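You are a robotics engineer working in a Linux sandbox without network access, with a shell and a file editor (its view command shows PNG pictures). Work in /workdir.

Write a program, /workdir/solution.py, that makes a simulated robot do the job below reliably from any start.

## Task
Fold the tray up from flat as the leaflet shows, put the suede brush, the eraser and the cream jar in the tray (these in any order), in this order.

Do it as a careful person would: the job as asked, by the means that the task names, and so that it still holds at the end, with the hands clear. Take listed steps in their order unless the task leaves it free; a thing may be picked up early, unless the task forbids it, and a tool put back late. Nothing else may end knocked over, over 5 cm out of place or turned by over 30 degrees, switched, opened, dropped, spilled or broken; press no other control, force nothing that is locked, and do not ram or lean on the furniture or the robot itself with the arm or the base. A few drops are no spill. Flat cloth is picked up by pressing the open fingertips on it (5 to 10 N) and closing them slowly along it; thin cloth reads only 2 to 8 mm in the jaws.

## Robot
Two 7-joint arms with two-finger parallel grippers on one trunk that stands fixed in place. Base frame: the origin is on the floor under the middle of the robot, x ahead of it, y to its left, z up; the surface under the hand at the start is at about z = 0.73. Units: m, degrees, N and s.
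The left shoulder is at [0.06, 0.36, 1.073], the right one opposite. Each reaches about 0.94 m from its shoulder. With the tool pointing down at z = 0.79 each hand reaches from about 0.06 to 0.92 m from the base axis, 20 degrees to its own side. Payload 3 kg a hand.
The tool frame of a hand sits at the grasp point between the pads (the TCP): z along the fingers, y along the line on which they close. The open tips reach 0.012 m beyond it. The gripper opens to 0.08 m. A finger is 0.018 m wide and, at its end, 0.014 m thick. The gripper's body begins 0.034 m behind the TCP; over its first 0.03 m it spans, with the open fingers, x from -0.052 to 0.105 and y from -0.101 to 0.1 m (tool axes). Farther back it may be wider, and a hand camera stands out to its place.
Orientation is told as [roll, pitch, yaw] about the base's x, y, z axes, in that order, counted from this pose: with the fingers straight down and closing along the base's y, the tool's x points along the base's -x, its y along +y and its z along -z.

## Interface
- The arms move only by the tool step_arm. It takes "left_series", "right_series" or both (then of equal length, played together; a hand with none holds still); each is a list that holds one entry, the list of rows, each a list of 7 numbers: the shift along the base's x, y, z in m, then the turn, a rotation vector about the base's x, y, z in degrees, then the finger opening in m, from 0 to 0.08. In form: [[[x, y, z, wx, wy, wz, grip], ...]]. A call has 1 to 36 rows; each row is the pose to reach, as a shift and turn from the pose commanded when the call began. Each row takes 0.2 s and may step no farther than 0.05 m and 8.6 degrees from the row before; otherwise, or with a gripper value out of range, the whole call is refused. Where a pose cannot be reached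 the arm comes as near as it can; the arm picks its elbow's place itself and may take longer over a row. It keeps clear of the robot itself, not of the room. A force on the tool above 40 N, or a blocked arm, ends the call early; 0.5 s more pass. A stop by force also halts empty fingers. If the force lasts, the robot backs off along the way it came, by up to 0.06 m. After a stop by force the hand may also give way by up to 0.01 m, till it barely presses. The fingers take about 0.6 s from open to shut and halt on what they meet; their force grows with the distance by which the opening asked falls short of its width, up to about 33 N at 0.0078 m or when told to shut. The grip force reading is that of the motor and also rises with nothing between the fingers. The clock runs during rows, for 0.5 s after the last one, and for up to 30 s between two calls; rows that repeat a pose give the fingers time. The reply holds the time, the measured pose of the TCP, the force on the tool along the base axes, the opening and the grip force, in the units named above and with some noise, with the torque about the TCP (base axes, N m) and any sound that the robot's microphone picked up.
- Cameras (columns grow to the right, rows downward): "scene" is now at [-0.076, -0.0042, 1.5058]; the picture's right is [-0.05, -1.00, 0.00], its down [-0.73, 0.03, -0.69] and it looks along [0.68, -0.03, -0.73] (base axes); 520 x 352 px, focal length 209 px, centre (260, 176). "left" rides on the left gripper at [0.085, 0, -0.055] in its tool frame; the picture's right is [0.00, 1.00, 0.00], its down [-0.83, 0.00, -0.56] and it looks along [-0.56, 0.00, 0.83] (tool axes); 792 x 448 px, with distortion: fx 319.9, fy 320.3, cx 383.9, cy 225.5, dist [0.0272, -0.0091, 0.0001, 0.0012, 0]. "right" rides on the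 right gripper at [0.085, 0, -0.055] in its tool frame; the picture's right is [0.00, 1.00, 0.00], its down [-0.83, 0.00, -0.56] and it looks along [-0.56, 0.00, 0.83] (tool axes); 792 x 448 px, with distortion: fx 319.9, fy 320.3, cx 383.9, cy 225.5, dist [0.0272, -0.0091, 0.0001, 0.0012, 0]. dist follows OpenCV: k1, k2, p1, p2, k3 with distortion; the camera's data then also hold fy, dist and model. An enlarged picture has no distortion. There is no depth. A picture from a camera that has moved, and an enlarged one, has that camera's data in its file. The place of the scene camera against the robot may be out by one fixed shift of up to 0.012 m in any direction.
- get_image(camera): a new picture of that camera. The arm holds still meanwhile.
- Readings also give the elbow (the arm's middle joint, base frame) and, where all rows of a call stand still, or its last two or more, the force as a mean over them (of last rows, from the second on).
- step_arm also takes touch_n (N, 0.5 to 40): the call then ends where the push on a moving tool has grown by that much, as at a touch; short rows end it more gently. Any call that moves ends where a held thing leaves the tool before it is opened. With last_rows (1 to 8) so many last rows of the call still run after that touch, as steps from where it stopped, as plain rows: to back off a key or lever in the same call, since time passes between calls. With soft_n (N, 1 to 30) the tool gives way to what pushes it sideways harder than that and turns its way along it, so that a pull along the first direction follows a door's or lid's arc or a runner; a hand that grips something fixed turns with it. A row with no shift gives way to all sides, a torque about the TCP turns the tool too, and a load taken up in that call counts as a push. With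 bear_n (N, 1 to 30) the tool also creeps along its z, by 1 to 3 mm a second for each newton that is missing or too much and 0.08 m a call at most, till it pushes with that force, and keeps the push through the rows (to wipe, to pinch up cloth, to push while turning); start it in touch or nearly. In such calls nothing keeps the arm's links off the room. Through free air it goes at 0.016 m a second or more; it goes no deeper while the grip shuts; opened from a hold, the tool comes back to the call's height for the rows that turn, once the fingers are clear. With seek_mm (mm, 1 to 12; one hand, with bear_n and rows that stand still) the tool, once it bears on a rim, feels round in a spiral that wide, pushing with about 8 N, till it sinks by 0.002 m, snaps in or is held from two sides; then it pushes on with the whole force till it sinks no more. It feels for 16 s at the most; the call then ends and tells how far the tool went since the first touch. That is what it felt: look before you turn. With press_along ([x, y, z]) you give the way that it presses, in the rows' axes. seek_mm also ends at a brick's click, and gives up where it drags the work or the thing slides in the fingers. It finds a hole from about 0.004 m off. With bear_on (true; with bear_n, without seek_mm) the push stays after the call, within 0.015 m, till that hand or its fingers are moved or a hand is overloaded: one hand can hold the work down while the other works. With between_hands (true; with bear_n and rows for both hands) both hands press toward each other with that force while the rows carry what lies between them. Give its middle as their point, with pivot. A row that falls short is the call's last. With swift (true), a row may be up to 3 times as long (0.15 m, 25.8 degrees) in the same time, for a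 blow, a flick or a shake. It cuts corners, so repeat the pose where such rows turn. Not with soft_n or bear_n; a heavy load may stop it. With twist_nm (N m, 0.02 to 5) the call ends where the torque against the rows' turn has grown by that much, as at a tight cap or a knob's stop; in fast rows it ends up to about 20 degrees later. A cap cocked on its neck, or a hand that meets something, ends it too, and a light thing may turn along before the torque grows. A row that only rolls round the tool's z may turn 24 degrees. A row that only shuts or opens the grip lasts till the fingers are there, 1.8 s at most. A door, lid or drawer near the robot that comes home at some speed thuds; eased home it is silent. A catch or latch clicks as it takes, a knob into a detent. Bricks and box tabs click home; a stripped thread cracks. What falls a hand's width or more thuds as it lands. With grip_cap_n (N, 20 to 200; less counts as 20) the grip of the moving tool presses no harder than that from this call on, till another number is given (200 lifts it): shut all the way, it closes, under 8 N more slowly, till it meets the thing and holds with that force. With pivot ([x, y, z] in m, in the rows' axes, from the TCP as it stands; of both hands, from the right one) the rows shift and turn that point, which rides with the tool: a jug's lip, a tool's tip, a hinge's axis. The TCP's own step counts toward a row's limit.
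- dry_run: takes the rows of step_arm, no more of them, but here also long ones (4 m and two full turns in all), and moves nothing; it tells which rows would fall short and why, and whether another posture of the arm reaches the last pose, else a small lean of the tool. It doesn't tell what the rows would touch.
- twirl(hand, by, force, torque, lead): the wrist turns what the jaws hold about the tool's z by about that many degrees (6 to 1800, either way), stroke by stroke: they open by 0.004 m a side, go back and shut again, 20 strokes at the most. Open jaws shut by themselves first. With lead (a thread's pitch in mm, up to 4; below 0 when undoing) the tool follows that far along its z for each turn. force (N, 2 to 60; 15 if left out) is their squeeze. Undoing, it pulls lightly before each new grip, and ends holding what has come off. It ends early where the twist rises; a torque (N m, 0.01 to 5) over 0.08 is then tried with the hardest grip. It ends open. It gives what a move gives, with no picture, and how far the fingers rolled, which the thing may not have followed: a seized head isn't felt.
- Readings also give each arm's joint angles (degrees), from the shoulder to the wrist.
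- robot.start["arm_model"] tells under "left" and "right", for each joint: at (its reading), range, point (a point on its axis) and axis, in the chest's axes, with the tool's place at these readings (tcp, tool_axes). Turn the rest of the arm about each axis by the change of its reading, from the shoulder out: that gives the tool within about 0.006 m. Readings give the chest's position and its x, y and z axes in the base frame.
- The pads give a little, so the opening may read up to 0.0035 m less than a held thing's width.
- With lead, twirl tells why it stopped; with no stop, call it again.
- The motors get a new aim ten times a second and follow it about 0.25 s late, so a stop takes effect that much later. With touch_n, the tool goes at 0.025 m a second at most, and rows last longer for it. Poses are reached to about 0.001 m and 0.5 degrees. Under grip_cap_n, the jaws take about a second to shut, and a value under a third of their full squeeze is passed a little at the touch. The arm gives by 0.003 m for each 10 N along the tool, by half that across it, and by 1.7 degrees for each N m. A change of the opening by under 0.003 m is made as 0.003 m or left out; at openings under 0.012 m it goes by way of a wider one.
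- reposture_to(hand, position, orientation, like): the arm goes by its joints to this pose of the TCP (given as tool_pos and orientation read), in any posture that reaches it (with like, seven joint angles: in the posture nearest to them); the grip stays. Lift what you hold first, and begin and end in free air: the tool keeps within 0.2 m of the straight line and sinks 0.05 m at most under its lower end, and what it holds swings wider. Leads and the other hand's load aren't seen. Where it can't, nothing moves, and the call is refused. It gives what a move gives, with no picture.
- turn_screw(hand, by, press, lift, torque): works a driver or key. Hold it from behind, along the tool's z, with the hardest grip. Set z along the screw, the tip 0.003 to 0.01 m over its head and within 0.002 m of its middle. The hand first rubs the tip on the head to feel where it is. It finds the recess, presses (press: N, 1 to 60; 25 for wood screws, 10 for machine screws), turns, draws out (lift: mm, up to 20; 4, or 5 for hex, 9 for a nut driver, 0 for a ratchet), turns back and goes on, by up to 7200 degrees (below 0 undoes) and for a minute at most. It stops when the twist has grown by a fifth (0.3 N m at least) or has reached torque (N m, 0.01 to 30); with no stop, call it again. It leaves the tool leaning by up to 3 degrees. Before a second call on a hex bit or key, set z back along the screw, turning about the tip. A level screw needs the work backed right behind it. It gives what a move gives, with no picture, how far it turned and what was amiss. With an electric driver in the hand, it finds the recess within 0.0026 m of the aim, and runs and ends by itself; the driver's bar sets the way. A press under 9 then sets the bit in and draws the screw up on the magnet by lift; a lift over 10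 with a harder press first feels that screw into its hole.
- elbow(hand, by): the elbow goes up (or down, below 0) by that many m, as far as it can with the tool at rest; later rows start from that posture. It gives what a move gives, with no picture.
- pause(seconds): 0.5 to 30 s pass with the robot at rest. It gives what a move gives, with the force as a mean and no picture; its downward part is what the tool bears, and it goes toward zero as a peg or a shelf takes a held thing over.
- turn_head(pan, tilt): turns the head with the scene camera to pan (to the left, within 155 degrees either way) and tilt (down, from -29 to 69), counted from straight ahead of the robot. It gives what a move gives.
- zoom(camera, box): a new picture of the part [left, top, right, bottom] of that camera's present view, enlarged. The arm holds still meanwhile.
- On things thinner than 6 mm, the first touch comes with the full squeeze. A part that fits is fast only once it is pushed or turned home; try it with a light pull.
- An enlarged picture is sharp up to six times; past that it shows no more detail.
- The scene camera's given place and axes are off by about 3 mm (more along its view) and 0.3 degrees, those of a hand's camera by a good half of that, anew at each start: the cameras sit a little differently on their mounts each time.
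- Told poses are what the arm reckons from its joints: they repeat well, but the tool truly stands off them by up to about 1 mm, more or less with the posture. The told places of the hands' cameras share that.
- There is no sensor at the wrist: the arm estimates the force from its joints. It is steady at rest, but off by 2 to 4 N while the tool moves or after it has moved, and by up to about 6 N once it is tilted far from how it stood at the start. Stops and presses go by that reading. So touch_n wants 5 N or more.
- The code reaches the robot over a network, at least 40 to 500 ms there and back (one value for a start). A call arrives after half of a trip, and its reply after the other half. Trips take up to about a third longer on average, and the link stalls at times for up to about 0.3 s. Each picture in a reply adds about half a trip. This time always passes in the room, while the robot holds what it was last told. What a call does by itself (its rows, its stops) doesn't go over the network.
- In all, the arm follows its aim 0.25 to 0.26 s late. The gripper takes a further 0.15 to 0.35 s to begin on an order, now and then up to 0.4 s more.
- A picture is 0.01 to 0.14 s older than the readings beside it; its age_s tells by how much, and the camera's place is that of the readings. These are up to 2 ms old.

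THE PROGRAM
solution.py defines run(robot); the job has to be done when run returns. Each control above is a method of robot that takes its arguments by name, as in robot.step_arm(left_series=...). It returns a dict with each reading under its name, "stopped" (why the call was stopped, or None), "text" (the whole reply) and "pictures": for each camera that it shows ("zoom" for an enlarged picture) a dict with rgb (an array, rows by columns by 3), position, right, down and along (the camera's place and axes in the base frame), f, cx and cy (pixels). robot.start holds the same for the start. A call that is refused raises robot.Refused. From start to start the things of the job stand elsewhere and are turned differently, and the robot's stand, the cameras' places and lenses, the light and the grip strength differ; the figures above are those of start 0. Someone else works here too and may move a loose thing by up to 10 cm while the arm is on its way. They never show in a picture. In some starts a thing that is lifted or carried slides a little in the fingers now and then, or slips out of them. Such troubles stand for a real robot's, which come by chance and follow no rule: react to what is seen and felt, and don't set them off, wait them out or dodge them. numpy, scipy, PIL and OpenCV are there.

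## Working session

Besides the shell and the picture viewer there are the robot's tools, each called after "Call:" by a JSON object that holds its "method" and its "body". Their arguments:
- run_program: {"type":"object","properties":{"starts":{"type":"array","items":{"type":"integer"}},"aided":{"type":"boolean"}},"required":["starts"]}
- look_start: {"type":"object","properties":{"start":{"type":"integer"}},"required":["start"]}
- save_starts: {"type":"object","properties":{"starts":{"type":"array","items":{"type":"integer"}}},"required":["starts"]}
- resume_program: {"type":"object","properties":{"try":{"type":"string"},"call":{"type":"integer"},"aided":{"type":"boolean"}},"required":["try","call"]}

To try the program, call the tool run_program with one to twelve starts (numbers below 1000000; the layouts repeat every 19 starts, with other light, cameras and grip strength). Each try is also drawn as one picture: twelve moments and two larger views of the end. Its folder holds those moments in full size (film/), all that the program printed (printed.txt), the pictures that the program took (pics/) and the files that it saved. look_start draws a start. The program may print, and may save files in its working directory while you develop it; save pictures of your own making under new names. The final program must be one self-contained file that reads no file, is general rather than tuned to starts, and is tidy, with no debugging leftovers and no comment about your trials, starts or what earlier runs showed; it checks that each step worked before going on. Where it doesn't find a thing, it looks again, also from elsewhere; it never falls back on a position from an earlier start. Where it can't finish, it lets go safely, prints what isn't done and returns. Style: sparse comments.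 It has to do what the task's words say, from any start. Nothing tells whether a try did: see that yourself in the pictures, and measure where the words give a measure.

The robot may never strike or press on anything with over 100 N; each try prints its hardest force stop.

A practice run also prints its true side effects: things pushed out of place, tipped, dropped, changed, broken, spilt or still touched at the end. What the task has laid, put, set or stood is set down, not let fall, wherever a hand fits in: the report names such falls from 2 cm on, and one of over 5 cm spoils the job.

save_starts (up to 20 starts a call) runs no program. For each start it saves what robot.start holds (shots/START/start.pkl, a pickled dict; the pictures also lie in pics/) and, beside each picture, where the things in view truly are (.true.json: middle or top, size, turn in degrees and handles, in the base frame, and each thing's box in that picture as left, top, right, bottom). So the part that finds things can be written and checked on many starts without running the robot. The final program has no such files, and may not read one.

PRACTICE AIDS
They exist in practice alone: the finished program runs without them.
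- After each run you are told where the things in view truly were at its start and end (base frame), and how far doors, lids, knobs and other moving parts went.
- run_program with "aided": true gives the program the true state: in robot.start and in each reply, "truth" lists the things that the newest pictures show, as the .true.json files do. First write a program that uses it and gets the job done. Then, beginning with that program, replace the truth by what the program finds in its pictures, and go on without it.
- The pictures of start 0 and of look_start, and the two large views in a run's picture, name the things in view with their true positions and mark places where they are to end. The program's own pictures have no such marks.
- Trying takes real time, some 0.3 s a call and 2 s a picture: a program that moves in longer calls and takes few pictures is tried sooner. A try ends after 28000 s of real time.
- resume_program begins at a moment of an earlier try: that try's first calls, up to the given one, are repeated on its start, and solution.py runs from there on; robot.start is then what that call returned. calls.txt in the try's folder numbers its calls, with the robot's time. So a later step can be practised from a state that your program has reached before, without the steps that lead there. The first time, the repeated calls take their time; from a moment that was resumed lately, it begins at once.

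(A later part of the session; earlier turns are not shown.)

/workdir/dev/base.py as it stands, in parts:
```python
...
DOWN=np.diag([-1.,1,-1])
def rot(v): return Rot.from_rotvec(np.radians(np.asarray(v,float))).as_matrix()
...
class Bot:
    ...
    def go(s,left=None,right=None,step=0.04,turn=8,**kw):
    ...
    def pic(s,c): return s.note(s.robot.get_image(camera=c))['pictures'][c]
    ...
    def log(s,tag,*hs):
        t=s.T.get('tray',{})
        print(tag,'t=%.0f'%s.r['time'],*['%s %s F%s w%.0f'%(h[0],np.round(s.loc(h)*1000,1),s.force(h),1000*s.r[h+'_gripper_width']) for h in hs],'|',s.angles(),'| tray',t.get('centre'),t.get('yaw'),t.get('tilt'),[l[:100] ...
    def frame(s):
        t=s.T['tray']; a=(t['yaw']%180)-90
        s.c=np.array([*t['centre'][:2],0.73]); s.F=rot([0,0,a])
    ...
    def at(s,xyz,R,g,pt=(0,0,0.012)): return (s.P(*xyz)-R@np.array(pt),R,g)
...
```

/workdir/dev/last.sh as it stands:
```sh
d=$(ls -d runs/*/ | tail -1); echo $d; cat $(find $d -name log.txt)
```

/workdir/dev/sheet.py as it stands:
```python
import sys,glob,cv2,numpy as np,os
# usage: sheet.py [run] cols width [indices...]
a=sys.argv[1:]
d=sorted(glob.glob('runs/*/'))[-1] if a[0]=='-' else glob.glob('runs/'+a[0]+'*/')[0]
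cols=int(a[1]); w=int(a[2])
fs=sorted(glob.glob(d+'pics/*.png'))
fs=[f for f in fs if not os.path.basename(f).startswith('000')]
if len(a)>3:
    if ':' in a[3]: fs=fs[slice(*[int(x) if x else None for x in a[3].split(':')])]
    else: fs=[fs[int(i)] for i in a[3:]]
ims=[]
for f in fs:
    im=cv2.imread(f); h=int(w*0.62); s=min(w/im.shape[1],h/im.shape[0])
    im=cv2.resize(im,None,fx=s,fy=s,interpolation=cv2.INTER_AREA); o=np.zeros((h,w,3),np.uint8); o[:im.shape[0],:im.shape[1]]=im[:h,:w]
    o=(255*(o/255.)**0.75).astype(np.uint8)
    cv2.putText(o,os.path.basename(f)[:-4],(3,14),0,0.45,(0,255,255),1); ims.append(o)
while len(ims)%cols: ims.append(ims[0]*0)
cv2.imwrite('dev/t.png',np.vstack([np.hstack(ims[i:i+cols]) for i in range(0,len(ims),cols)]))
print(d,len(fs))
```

```bash
cd /workdir; dev/last.sh; python3 dev/sheet.py - 3 500 2 3 4 5 7 11
```

```text
runs/014_start5/
  off left [-0.0035  0.0005 -0.0067] []
  off left [-0.0033  0.0018 -0.0038] []
under t=16 l [-3.9 62.2  4.7] F[-8.1  3.7 19.4] w0 r [-77.7 -80.2  -9. ] F[1.  1.8 0.7] w80 |  | tray [0.469, 0.198, 0.731] -93.0 0 
th30 t=20 l [-2.2 61.9  6.8] F[-4.9  3.2 21.2] w0 r [-73.3 -81.1  23.7] F[-1.2 -0.8 -6.2] w80 | fw=17.3 lbe=2.2 lfe=1.3 low=2.4 | tray [0.471, 0.198, 0.736] -93.0 2 
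   back t=23 l [-3.9 62.   4.9] F[-4.3  3.4 18.6] w0 r [-77.5 -80.9  -7.6] F[0.5 2.5 1. ] w80 | fw=4.9 lbe=1.3 lfe=1.3 low=0.9 | tray [0.471, 0.198, 0.731] -93.0 0 
th60 t=28 l [-2.8 61.4  4.9] F[-2.3  0.6 19.3] w0 r [-55.  -81.   42.9] F[-1.4 -1.  -4.6] w80 | fw=53.4 lbe=1.3 lfe=1.3 low=0.9 | tray [0.474, 0.197, 0.732] -92.0 0 
   back t=33 l [-3.8 61.9  4.8] F[ 0.3 -0.2 18.7] w0 r [-77.8 -81.2  -8. ] F[-1.3  1.7  2.3] w80 | fw=19.1 lbe=1.3 lfe=1.3 low=0.9 | tray [0.476, 0.197, 0.731] -91.0 0 
th90 t=41 l [-1.7 62.9  4.8] F[ 3.7  1.  19.6] w0 r [-31.7 -82.9  49.7] F[-4.9 -0.1 -3.2] w80 | fw=68.2 lbe=1.2 lfe=1.3 low=0.6 | tray [0.485, 0.198, 0.731] -86.0 0 
   back t=46 l [-5.8 62.6  4.8] F[ 4.5  3.4 19.6] w0 r [-75.3 -85.9  17.2] F[2.1 2.6 1.2] w80 | fw=35.6 lbe=1.1 lfe=1.2 | tray [0.495, 0.199, 0.731] -80.0 0 
th105 t=53 l [-5.8 62.6  4.8] F[ 4.4  2.5 19.3] w0 r [-18.7 -87.3  48.4] F[-4.7 -0.2 -1.1] w80 | fw=70.5 lbe=1.0 lfe=1.2 | tray [0.501, 0.2, 0.731] -75.0 0 
   back t=58 l [-10.4  64.7   4.8] F[ 3.1  0.2 19.7] w0 r [-72.2 -94.1  29.6] F[0.5 3.3 1.4] w80 | fw=38.2 lbe=0.9 lfe=1.2 | tray [0.517, 0.207, 0.731] -62.0 0 
th120 t=65 l [-10.4  65.3   4.8] F[ 3.3  2.3 19.7] w0 r [ -8.4 -94.5  43.6] F[-3.3 -2.   0.8] w80 | fw=69.5 lbe=0.9 lfe=1.2 | tray [0.522, 0.21, 0.731] -59.0 0 
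   back t=72 l [-15.4  68.3   4.6] F[ 2.   3.5 20.1] w0 r [ -69.  -104.8   38.8] F[2.5 1.6 0.5] w80 | fw=39.4 lbe=0.8 lfe=1.2 | tray [0.539, 0.225, 0.731] -44.0 0 
rel35 t=72 l [-15.4  68.3   4.6] F[ 2.   3.5 20.1] w0 r [ -69.  -104.8   38.8] F[2.5 1.6 0.5] w80 | fw=39.3 lbe=0.8 lfe=1.1 | tray [0.538, 0.225, 0.731] -43.0 0 
runs/014_start5/ 6
```

View /workdir/dev/t.png

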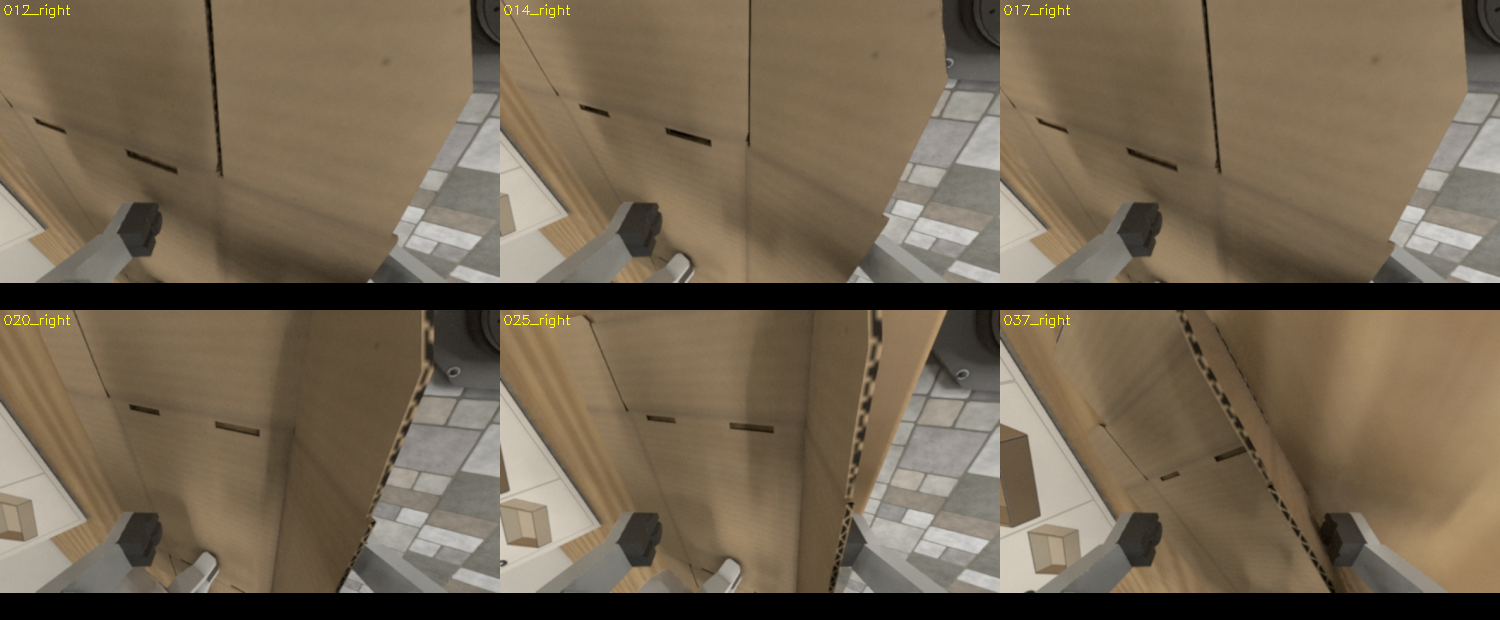

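```bash
cd /workdir
cat > dev/e5.py <<'E'
def lift(b,h,name,out,edge,side,w1,press,phi1=40,n=8,yaw=0):
    b.pic(h); b.frame()
    o=np.array([*out,0.]); t=np.cross(Z,o)
    Rv=b.R(yaw); sg=np.sign((b.F@o)@Rv[:,1])
    def Rp(phi): return rot(-phi*(b.F@t))@Rv
    def A(w,phi): return (0,-sg*(w/2+(0.0145 if phi>0 else 0)),0.012)
    e0=edge+0.002
    def pose(phi,w,dz,slide=0):
        a=e0-0.08-(0.0145 if phi>0 else 0)+slide
        return b.at(o*a+t*side+Z*(0.003+dz),Rp(phi),w,A(w,phi))
    b.go(**{h:[pose(-1.9,0.08,0.08),pose(-1.9,0.08,0.004)]})
    dz=-press/3300
    way=[pose(-1.9,0.08,dz/2),pose(-1.9,0.08,dz),pose(-1.9,0.08,dz),pose(-1.9,0.075,dz,0.003),pose(-1.9,0.075,dz,0.003)]
    for k in range(1,n+1):
        way.append(pose(phi1*k/n,0.072+(w1-0.072)*k/n,dz,0.004+0.008*k/n))
    b.go(**{h:way},turn=8.5); b.pic(h); b.log(name,h)
    p,R,g=b.cmd[h]
    b.go(**{h:[(b.pose(h)[0],R,0.08),(p+[0,0,0.04],R,0.08),(p+[0,0,0.1],Rv,0.08)]}); b.pic(h); b.log('  rel',h)
def run(robot):
    b=Bot(robot); b.frame()
    lift(b,'left','near V1',(-1,0),0.1295,0.0,0.054,15,yaw=-90)
    lift(b,'left','left V1',(0,1),0.234,0.0,0.054,15,yaw=0)
    b.go(left=[(b.cmd['left'][0]+[0,0,0.1],DOWN)])
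    lift(b,'left','far V2',(1,0),0.1295,0.0,0.054,25,yaw=-90,n=16)
E
cat dev/base.py dev/e5.py > solution.py
```

```text
(no output)
```

Call:
{"method": "run_program", "body": {"starts": [5], "aided": true}}

```text
start 5: the program ran to its end; ended at 35 s after 19 calls; force stops 1, the hardest at 40 N; side effects: none; picture: runs/015_start5/film.png
truly, at the start (base frame, m): tray middle [0.503, 0.199, 0.731], turned -93.0 degrees; suede brush middle [0.565, -0.139, 0.755], turned -157.0 degrees; tray inside top [0.507, 0.198, 0.733], turned -93.0 degrees; eraser middle [0.591, -0.215, 0.75], turned -168.0 degrees; cream jar middle [0.619, -0.297, 0.76], turned -161.0 degrees; small black work board middle [0.589, -0.21, 0.735], turned -161.0 degrees; tray left back ear middle [0.61, 0.335, 0.731], turned to 0.0 degrees (shut 90.0, open 0.0); tray back wall middle [0.603, 0.193, 0.731], turned to 0.0 degrees (shut 90.0, open 0.0); tray left outer wall middle [0.511, 0.341, 0.731], turned to 0.0 degrees (shut 90.0, open 0.0); tray left wall top middle [0.513, 0.373, 0.731], turned to 0.0 degrees (shut 90.0, open 0.0); tray left inner wall middle [0.515, 0.405, 0.731], turned to 0.0 degrees (shut 90.0, open 0.0); tray left front ear middle [0.412, 0.346, 0.731], turned to 0.0 degrees (shut 90.0, open 0.0); tray leaflet middle [0.853, 0.121, 0.863], turned -86.0 degrees; tray front wall middle [0.402, 0.204, 0.731], turned to 0.0 degrees (shut 90.0, open 0.0); tray right back ear middle [0.594, 0.051, 0.731], turned to 0.0 degrees (shut 90.0, open 0.0); tray right outer wall middle [0.495, 0.056, 0.731], turned to 0.0 degrees (shut 90.0, open 0.0)
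truly, at the end (base frame, m): tray middle [0.517, 0.193, 0.731], turned -93.0 degrees; suede brush middle [0.565, -0.139, 0.755], turned -157.0 degrees; tray inside top [0.521, 0.193, 0.733], turned -93.0 degrees; eraser middle [0.591, -0.215, 0.75], turned -168.0 degrees; cream jar middle [0.619, -0.297, 0.76], turned -161.0 degrees; tray back wall middle [0.618, 0.189, 0.732], turned to 0.0 degrees (shut 90.0, open 0.0); tray right back ear middle [0.61, 0.047, 0.732], turned to 0.0 degrees (shut 90.0, open 0.0); tray left back ear middle [0.623, 0.331, 0.732], turned to 0.1 degrees (shut 90.0, open 0.0); tray right outer wall middle [0.511, 0.051, 0.732], turned to 0.0 degrees (shut 90.0, open 0.0); tray left outer wall middle [0.524, 0.336, 0.732], turned to 0.0 degrees (shut 90.0, open 0.0); tray front wall middle [0.417, 0.198, 0.732], turned to 0.0 degrees (shut 90.0, open 0.0); tray right wall top middle [0.509, 0.019, 0.732], turned to -0.0 degrees (shut 90.0, open 0.0); tray left wall top middle [0.525, 0.368, 0.732], turned to 0.4 degrees (shut 90.0, open 0.0); tray right inner wall middle [0.508, -0.013, 0.732], turned to -0.0 degrees (shut 90.0, open 0.0); tray left inner wall middle [0.526, 0.4, 0.732], turned to -0.0 degrees (shut 90.0, open 0.0); tray leaflet middle [0.853, 0.121, 0.863], turned -86.0 degrees
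truly, parts that move: tray left back ear turns from 90 (shut) to 0 (open) degrees: 0 at the start, 0 to 0.1 on the way, 0.1 at the end; tray back wall turns from 90 (shut) to 0 (open) degrees: 0 at the start, 0 to 0 on the way, 0 at the end; tray left outer wall turns from 90 (shut) to 0 (open) degrees: 0 at the start, 0 to 0 on the way, 0 at the end; tray left wall top turns from 90 (shut) to 0 (open) degrees: 0 at the start, 0 to 0.5 on the way, 0.4 at the end; tray left inner wall turns from 90 (shut) to 0 (open) degrees: 0 at the start, 0 to 0 on the way, -0 at the end; tray left front ear turns from 90 (shut) to 0 (open) degrees: 0 at the start, 0 to 0 on the way, 0 at the end; tray front wall turns from 90 (shut) to 0 (open) degrees: 0 at the start, 0 to 0 on the way, 0 at the end; tray right back ear turns from 90 (shut) to 0 (open) degrees: 0 at the start, 0 to 0 on the way, 0 at the end
```

```bash
cd /workdir; dev/last.sh; python3 dev/sheet.py - 3 500 1 4 7
```

```text
runs/015_start5/
  STOP stopped in row 8 (left hand): the force on the tool passed its limit at 40 N (the readings
near V1 t=6 l [-90.1   0.1   5.8] F[-1.3 -0.2 -1.1] w76 |  | tray [0.521, 0.199, 0.731] -93.0 0 
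  rel t=9 l [-89.3  -0.5 105.6] F[-1.6  0.9 -1.8] w80 |  | tray [0.522, 0.199, 0.731] -93.0 0 
  off left [ 0.0012 -0.0016  0.0039] ['stops so far: 1, the hardest at 40 N']
left V1 t=17 l [  1.3 183.6  28.9] F[ 0.1  1.9 13. ] w55 |  | tray [0.522, 0.199, 0.731] -93.0 0 
  rel t=19 l [  0.6 177.  122.2] F[-1.6 -2.4  0.2] w80 |  | tray [0.522, 0.193, 0.732] -92.0 0 
  off left [ 0.001  -0.0009  0.0051] ['stops so far: 1, the hardest at 40 N']
far V2 t=32 l [81.4 -0.9 26.9] F[-1.2  0.7 15.7] w53 |  | tray [0.52, 0.193, 0.731] -93.0 0 
  rel t=35 l [ 74.2  -0.7 118.8] F[-0.9  1.5 -0.8] w80 |  | tray [0.517, 0.193, 0.731] -93.0 0 
runs/015_start5/ 3
```

View /workdir/dev/t.png

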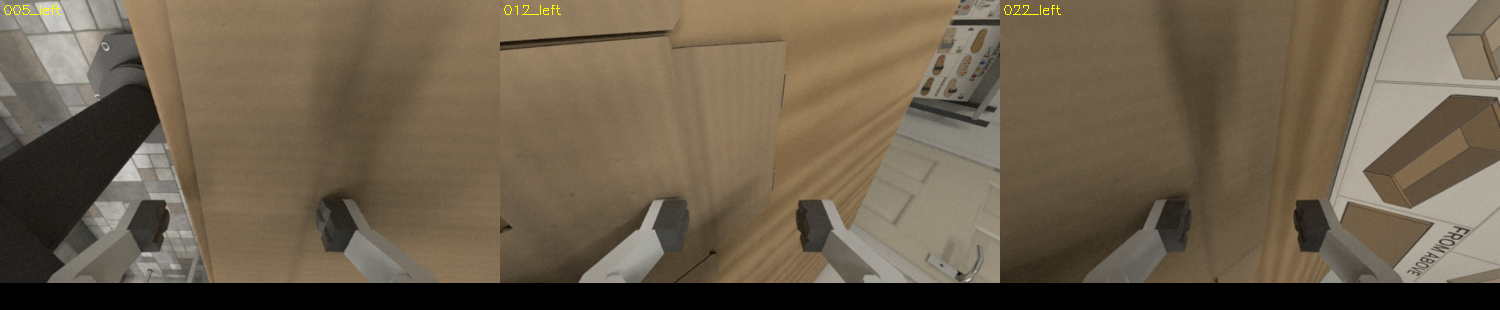

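```bash
cd /workdir && ls && ls dev && cat dev/base.py
```

```text
dev
pics
runs
shots
solution.py
start0
base.py
e1.py
e2.py
e3.py
e4.py
e5.py
last.sh
lib.py
m0.png
m1.png
m2.png
m3.png
maps.py
mont.py
sheet.py
t.png
t2.png
import numpy as np, json
from scipy.spatial.transform import Rotation as Rot
import builtins
def print(*a):
    with open('log.txt','a') as f: builtins.print(*a,file=f)
DOWN=np.diag([-1.,1,-1])
def rot(v): return Rot.from_rotvec(np.radians(np.asarray(v,float))).as_matrix()
def rpy(a): return Rot.from_euler('xyz',a,degrees=True).as_matrix()@DOWN
def unit(v): v=np.asarray(v,float); return v/np.linalg.norm(v)
Z=np.array([0,0,1.])
class Bot:
    def __init__(s,robot):
        s.robot=robot; s.r=robot.start; s.T={}
        s.cmd={h:[np.array(s.r[h+'_tool_pos']),rpy(s.r[h+'_orientation']),min(0.08,max(0,s.r[h+'_gripper_width']))] for h in('left','right')}
        for h in s.cmd:
            if s.cmd[h][2]>0.079: s.cmd[h][2]=0.08
            if s.cmd[h][2]<0.001: s.cmd[h][2]=0.0
        s.note(s.r)
    def note(s,r):
        for t in r.get('truth') or []: s.T[t['name']]=t
        return r
    def pose(s,h): return np.array(s.r[h+'_tool_pos']),rpy(s.r[h+'_orientation'])
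    def force(s,h): return np.array(s.r[h+'_wrist_force'])
    def dense(s,h,way,step,turn):
        p,R,g=s.cmd[h]; out=[]
        for w in way:
            q,Q,gg=[a if a is not None else b for a,b in zip((list(w)+[None,None])[:3],(p,R,g))]
            q=np.asarray(q,float); rv=Rot.from_matrix(Q@R.T).as_rotvec(degrees=True)
            n=max(1,int(np.ceil(max(np.linalg.norm(q-p)/step,np.linalg.norm(rv)/turn)-1e-6)))
            out+=[(p+(q-p)*k/n,rot(rv*k/n)@R,g+(gg-g)*k/n) for k in range(1,n+1)]
            p,R,g=q,Q,gg
        return out
    def go(s,left=None,right=None,step=0.04,turn=8,**kw):
        P={h:s.dense(h,w,step,turn) for h,w in(('left',left),('right',right)) if w}
        n=max(map(len,P.values()))
        for h in P: P[h]+=[P[h][-1]]*(n-len(P[h]))
        for i in range(0,n,36):
            a={}
            for h in P:
                p,R,_=s.cmd[h]
                a[h+'_series']=[[[*map(float,q-p),*map(float,Rot.from_matrix(Q@R.T).as_rotvec(degrees=True)),float(np.clip(g,0,0.08))] for q,Q,g in P[h][i:i+36]]]
            s.r=s.note(s.robot.step_arm(**a,**kw))
            for h in P: s.cmd[h]=list(P[h][i:i+36][-1])
            if s.r['stopped'] or 'bear_n' in kw or 'soft_n' in kw or 'out of reach' in s.r['text']:
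                for h in P: s.cmd[h][:2]=s.pose(h)
            if 'out of reach' in s.r['text']: print('  REACH',s.extra()); break
            if s.r['stopped']: print('  STOP',s.r['stopped'][:90]); break
        for h in P:
            e=np.linalg.norm(s.pose(h)[0]-s.cmd[h][0])
            if e>0.004: print('  off',h,np.round(s.pose(h)[0]-s.cmd[h][0],4),s.extra())
        return s.r
    def extra(s):
        return [l for l in s.r['text'].split('\n') if not l.startswith(('time','left_','right_','chest','head','left joints','right joints'))]
    def pic(s,c): return s.note(s.robot.get_image(camera=c))['pictures'][c]
    def zoomat(s,P,half=50):
        c=s.robot.start['pictures']['scene']; Q=np.asarray(P)-c['position']; z=Q@c['along']
        x=c['cx']+c['f']*(Q@c['right'])/z; y=c['cy']+c['f']*(Q@c['down'])/z
        return s.note(s.robot.zoom(camera='scene',box=[int(x-half),int(y-half*.677),int(x+half),int(y+half*.677)]))
    def angles(s):
        return ' '.join('%s=%.1f'%(''.join(w[0] for w in n.split()[1:]),t['now']) for n,t in sorted(s.T.items()) if 'now' in t and abs(t['now'])>0.5)
    def log(s,tag,*hs):
        t=s.T.get('tray',{})
        print(tag,'t=%.0f'%s.r['time'],*['%s %s F%s w%.0f'%(h[0],np.round(s.loc(h)*1000,1),s.force(h),1000*s.r[h+'_gripper_width']) for h in hs],'|',s.angles(),'| tray',t.get('centre'),t.get('yaw'),t.get('tilt'),[l[:100] for l in s.extra() if not l.startswith('stop') and 'out of reach' not in l] or '')
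    def frame(s):
        t=s.T['tray']; a=(t['yaw']%180)-90
        s.c=np.array([*t['centre'][:2],0.73]); s.F=rot([0,0,a])
    def P(s,x,y,z): return s.c+s.F@[x,y,z]
    def R(s,yaw=0,rx=0,ry=0): return s.F@rot([rx,0,0])@rot([0,ry,0])@rot([0,0,yaw])@DOWN
    def at(s,xyz,R,g,pt=(0,0,0.012)): return (s.P(*xyz)-R@np.array(pt),R,g)
    def see(s,tag,*hs,half=40):
        s.zoomat(s.c+[0,0,0.03],half); s.log(tag,*hs)
    def loc(s,h,pt=(0,0,0.012)):
        p,R=s.pose(h); return s.F.T@(p+R@np.array(pt)-s.c)
```

```bash
cd /workdir && cat dev/e4.py && cat dev/lib.py && cat dev/sheet.py && cat dev/last.sh
```

```text
def run(robot):
    b=Bot(robot); b.frame()
    RL=b.R(0)
    b.go(left=[b.at((0.03,0.0,0.1),RL,0.08),b.at((0.03,0.0,0.009),RL,0.08)])
    b.go(left=[b.cmd['left']]*5,bear_n=12,press_along=[0,0,-1])
    p,R,g=b.cmd['left']
    b.go(left=[(p+[-0.04,0,0],R,g)],step=0.005,bear_n=12,press_along=[0,0,-1])
    b.go(left=[(b.cmd['left'][0]+[0,0,0.02],R,g)])
    b.pic('left'); b.frame()
    RL=b.R(0,rx=-10,ry=12)
    b.go(left=[b.at((0.0,0.07,0.04),RL,0.0),b.at((0.0,0.06,0.009),RL,0.0)])
    b.go(left=[b.cmd['left']]*5,bear_n=20,bear_on=True,press_along=[0,0,-1])
    b.pic('left'); b.frame(); RR=b.R(90,ry=-25); pt=(0,0.04*np.sign(-RR[0,1]),-0.006)
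    y=-0.08
    b.go(right=[b.at((-0.15,y,0.1),RR,0.08,pt),b.at((-0.15,y,-0.01),RR,0.08,pt),b.at((-0.121,y,-0.01),RR,0.08,pt)])
    b.pic('right'); b.log('under','left','right')
    def wall(th):
        a=np.radians(th); L=0.05
        return b.at((-0.0715-L*np.cos(a)-0.0015*np.sin(a),y,L*np.sin(a)),RR,0.08,pt)
    for ths in ((0,10,20,30),(0,15,30,45,60),(15,30,45,60,75,90),(45,60,75,90,105),(60,75,90,105,120)):
        b.go(right=[wall(t) for t in ths],step=0.003)
        b.pic('right'); b.log('th%d'%ths[-1],'left','right'); b.frame()
        b.go(right=[wall(t) for t in np.linspace(ths[-1],max(ths[-1]-70,-10),5)],step=0.005)
        b.pic('right'); b.log('   back','left','right')
    robot.pause(seconds=30)
    b.pic('right');b.log('rel35','left','right')
import cv2,numpy as np,json
def load(path):
    d=json.load(open(path.replace('.png','.json')))
    d['rgb']=cv2.imread(path)[:,:,::-1].copy()
    for k in ('position','right','down','along'): d[k]=np.array(d[k],float)
    return d
def project(c,P):
    Q=np.asarray(P,float)-c['position']
    z=Q@c['along']; x=Q@c['right']/z; y=Q@c['down']/z
    if 'dist' in c and c['dist'] is not None:
        k1,k2,p1,p2,k3=c['dist']; r2=x*x+y*y; s=1+k1*r2+k2*r2**2+k3*r2**3
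        x,y=x*s+2*p1*x*y+p2*(r2+2*x*x), y*s+p1*(r2+2*y*y)+2*p2*x*y
    return np.stack([c['f']*x+c['cx'],c.get('fy',c['f'])*y+c['cy']],-1)
def ortho(c,cen,yaw,w,h,res,z):
    u=(np.arange(int(w/res))+.5)*res-w/2; v=h/2-(np.arange(int(h/res))+.5)*res
    U,V=np.meshgrid(u,v); a=np.radians(yaw)
    P=np.stack([cen[0]+U*np.cos(a)-V*np.sin(a),cen[1]+U*np.sin(a)+V*np.cos(a),np.full_like(U,z)],-1)
    px=project(c,P).astype(np.float32)
    return cv2.remap(c['rgb'],px[...,0],px[...,1],cv2.INTER_CUBIC)
import sys,glob,cv2,numpy as np,os
# usage: sheet.py [run] cols width [indices...]
a=sys.argv[1:]
d=sorted(glob.glob('runs/*/'))[-1] if a[0]=='-' else glob.glob('runs/'+a[0]+'*/')[0]
cols=int(a[1]); w=int(a[2])
fs=sorted(glob.glob(d+'pics/*.png'))
fs=[f for f in fs if not os.path.basename(f).startswith('000')]
if len(a)>3:
    if ':' in a[3]: fs=fs[slice(*[int(x) if x else None for x in a[3].split(':')])]
    else: fs=[fs[int(i)] for i in a[3:]]
ims=[]
for f in fs:
    im=cv2.imread(f); h=int(w*0.62); s=min(w/im.shape[1],h/im.shape[0])
    im=cv2.resize(im,None,fx=s,fy=s,interpolation=cv2.INTER_AREA); o=np.zeros((h,w,3),np.uint8); o[:im.shape[0],:im.shape[1]]=im[:h,:w]
    o=(255*(o/255.)**0.75).astype(np.uint8)
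    cv2.putText(o,os.path.basename(f)[:-4],(3,14),0,0.45,(0,255,255),1); ims.append(o)
while len(ims)%cols: ims.append(ims[0]*0)
cv2.imwrite('dev/t.png',np.vstack([np.hstack(ims[i:i+cols]) for i in range(0,len(ims),cols)]))
print(d,len(fs))
d=$(ls -d runs/*/ | tail -1); echo $d; cat $(find $d -name log.txt)
```

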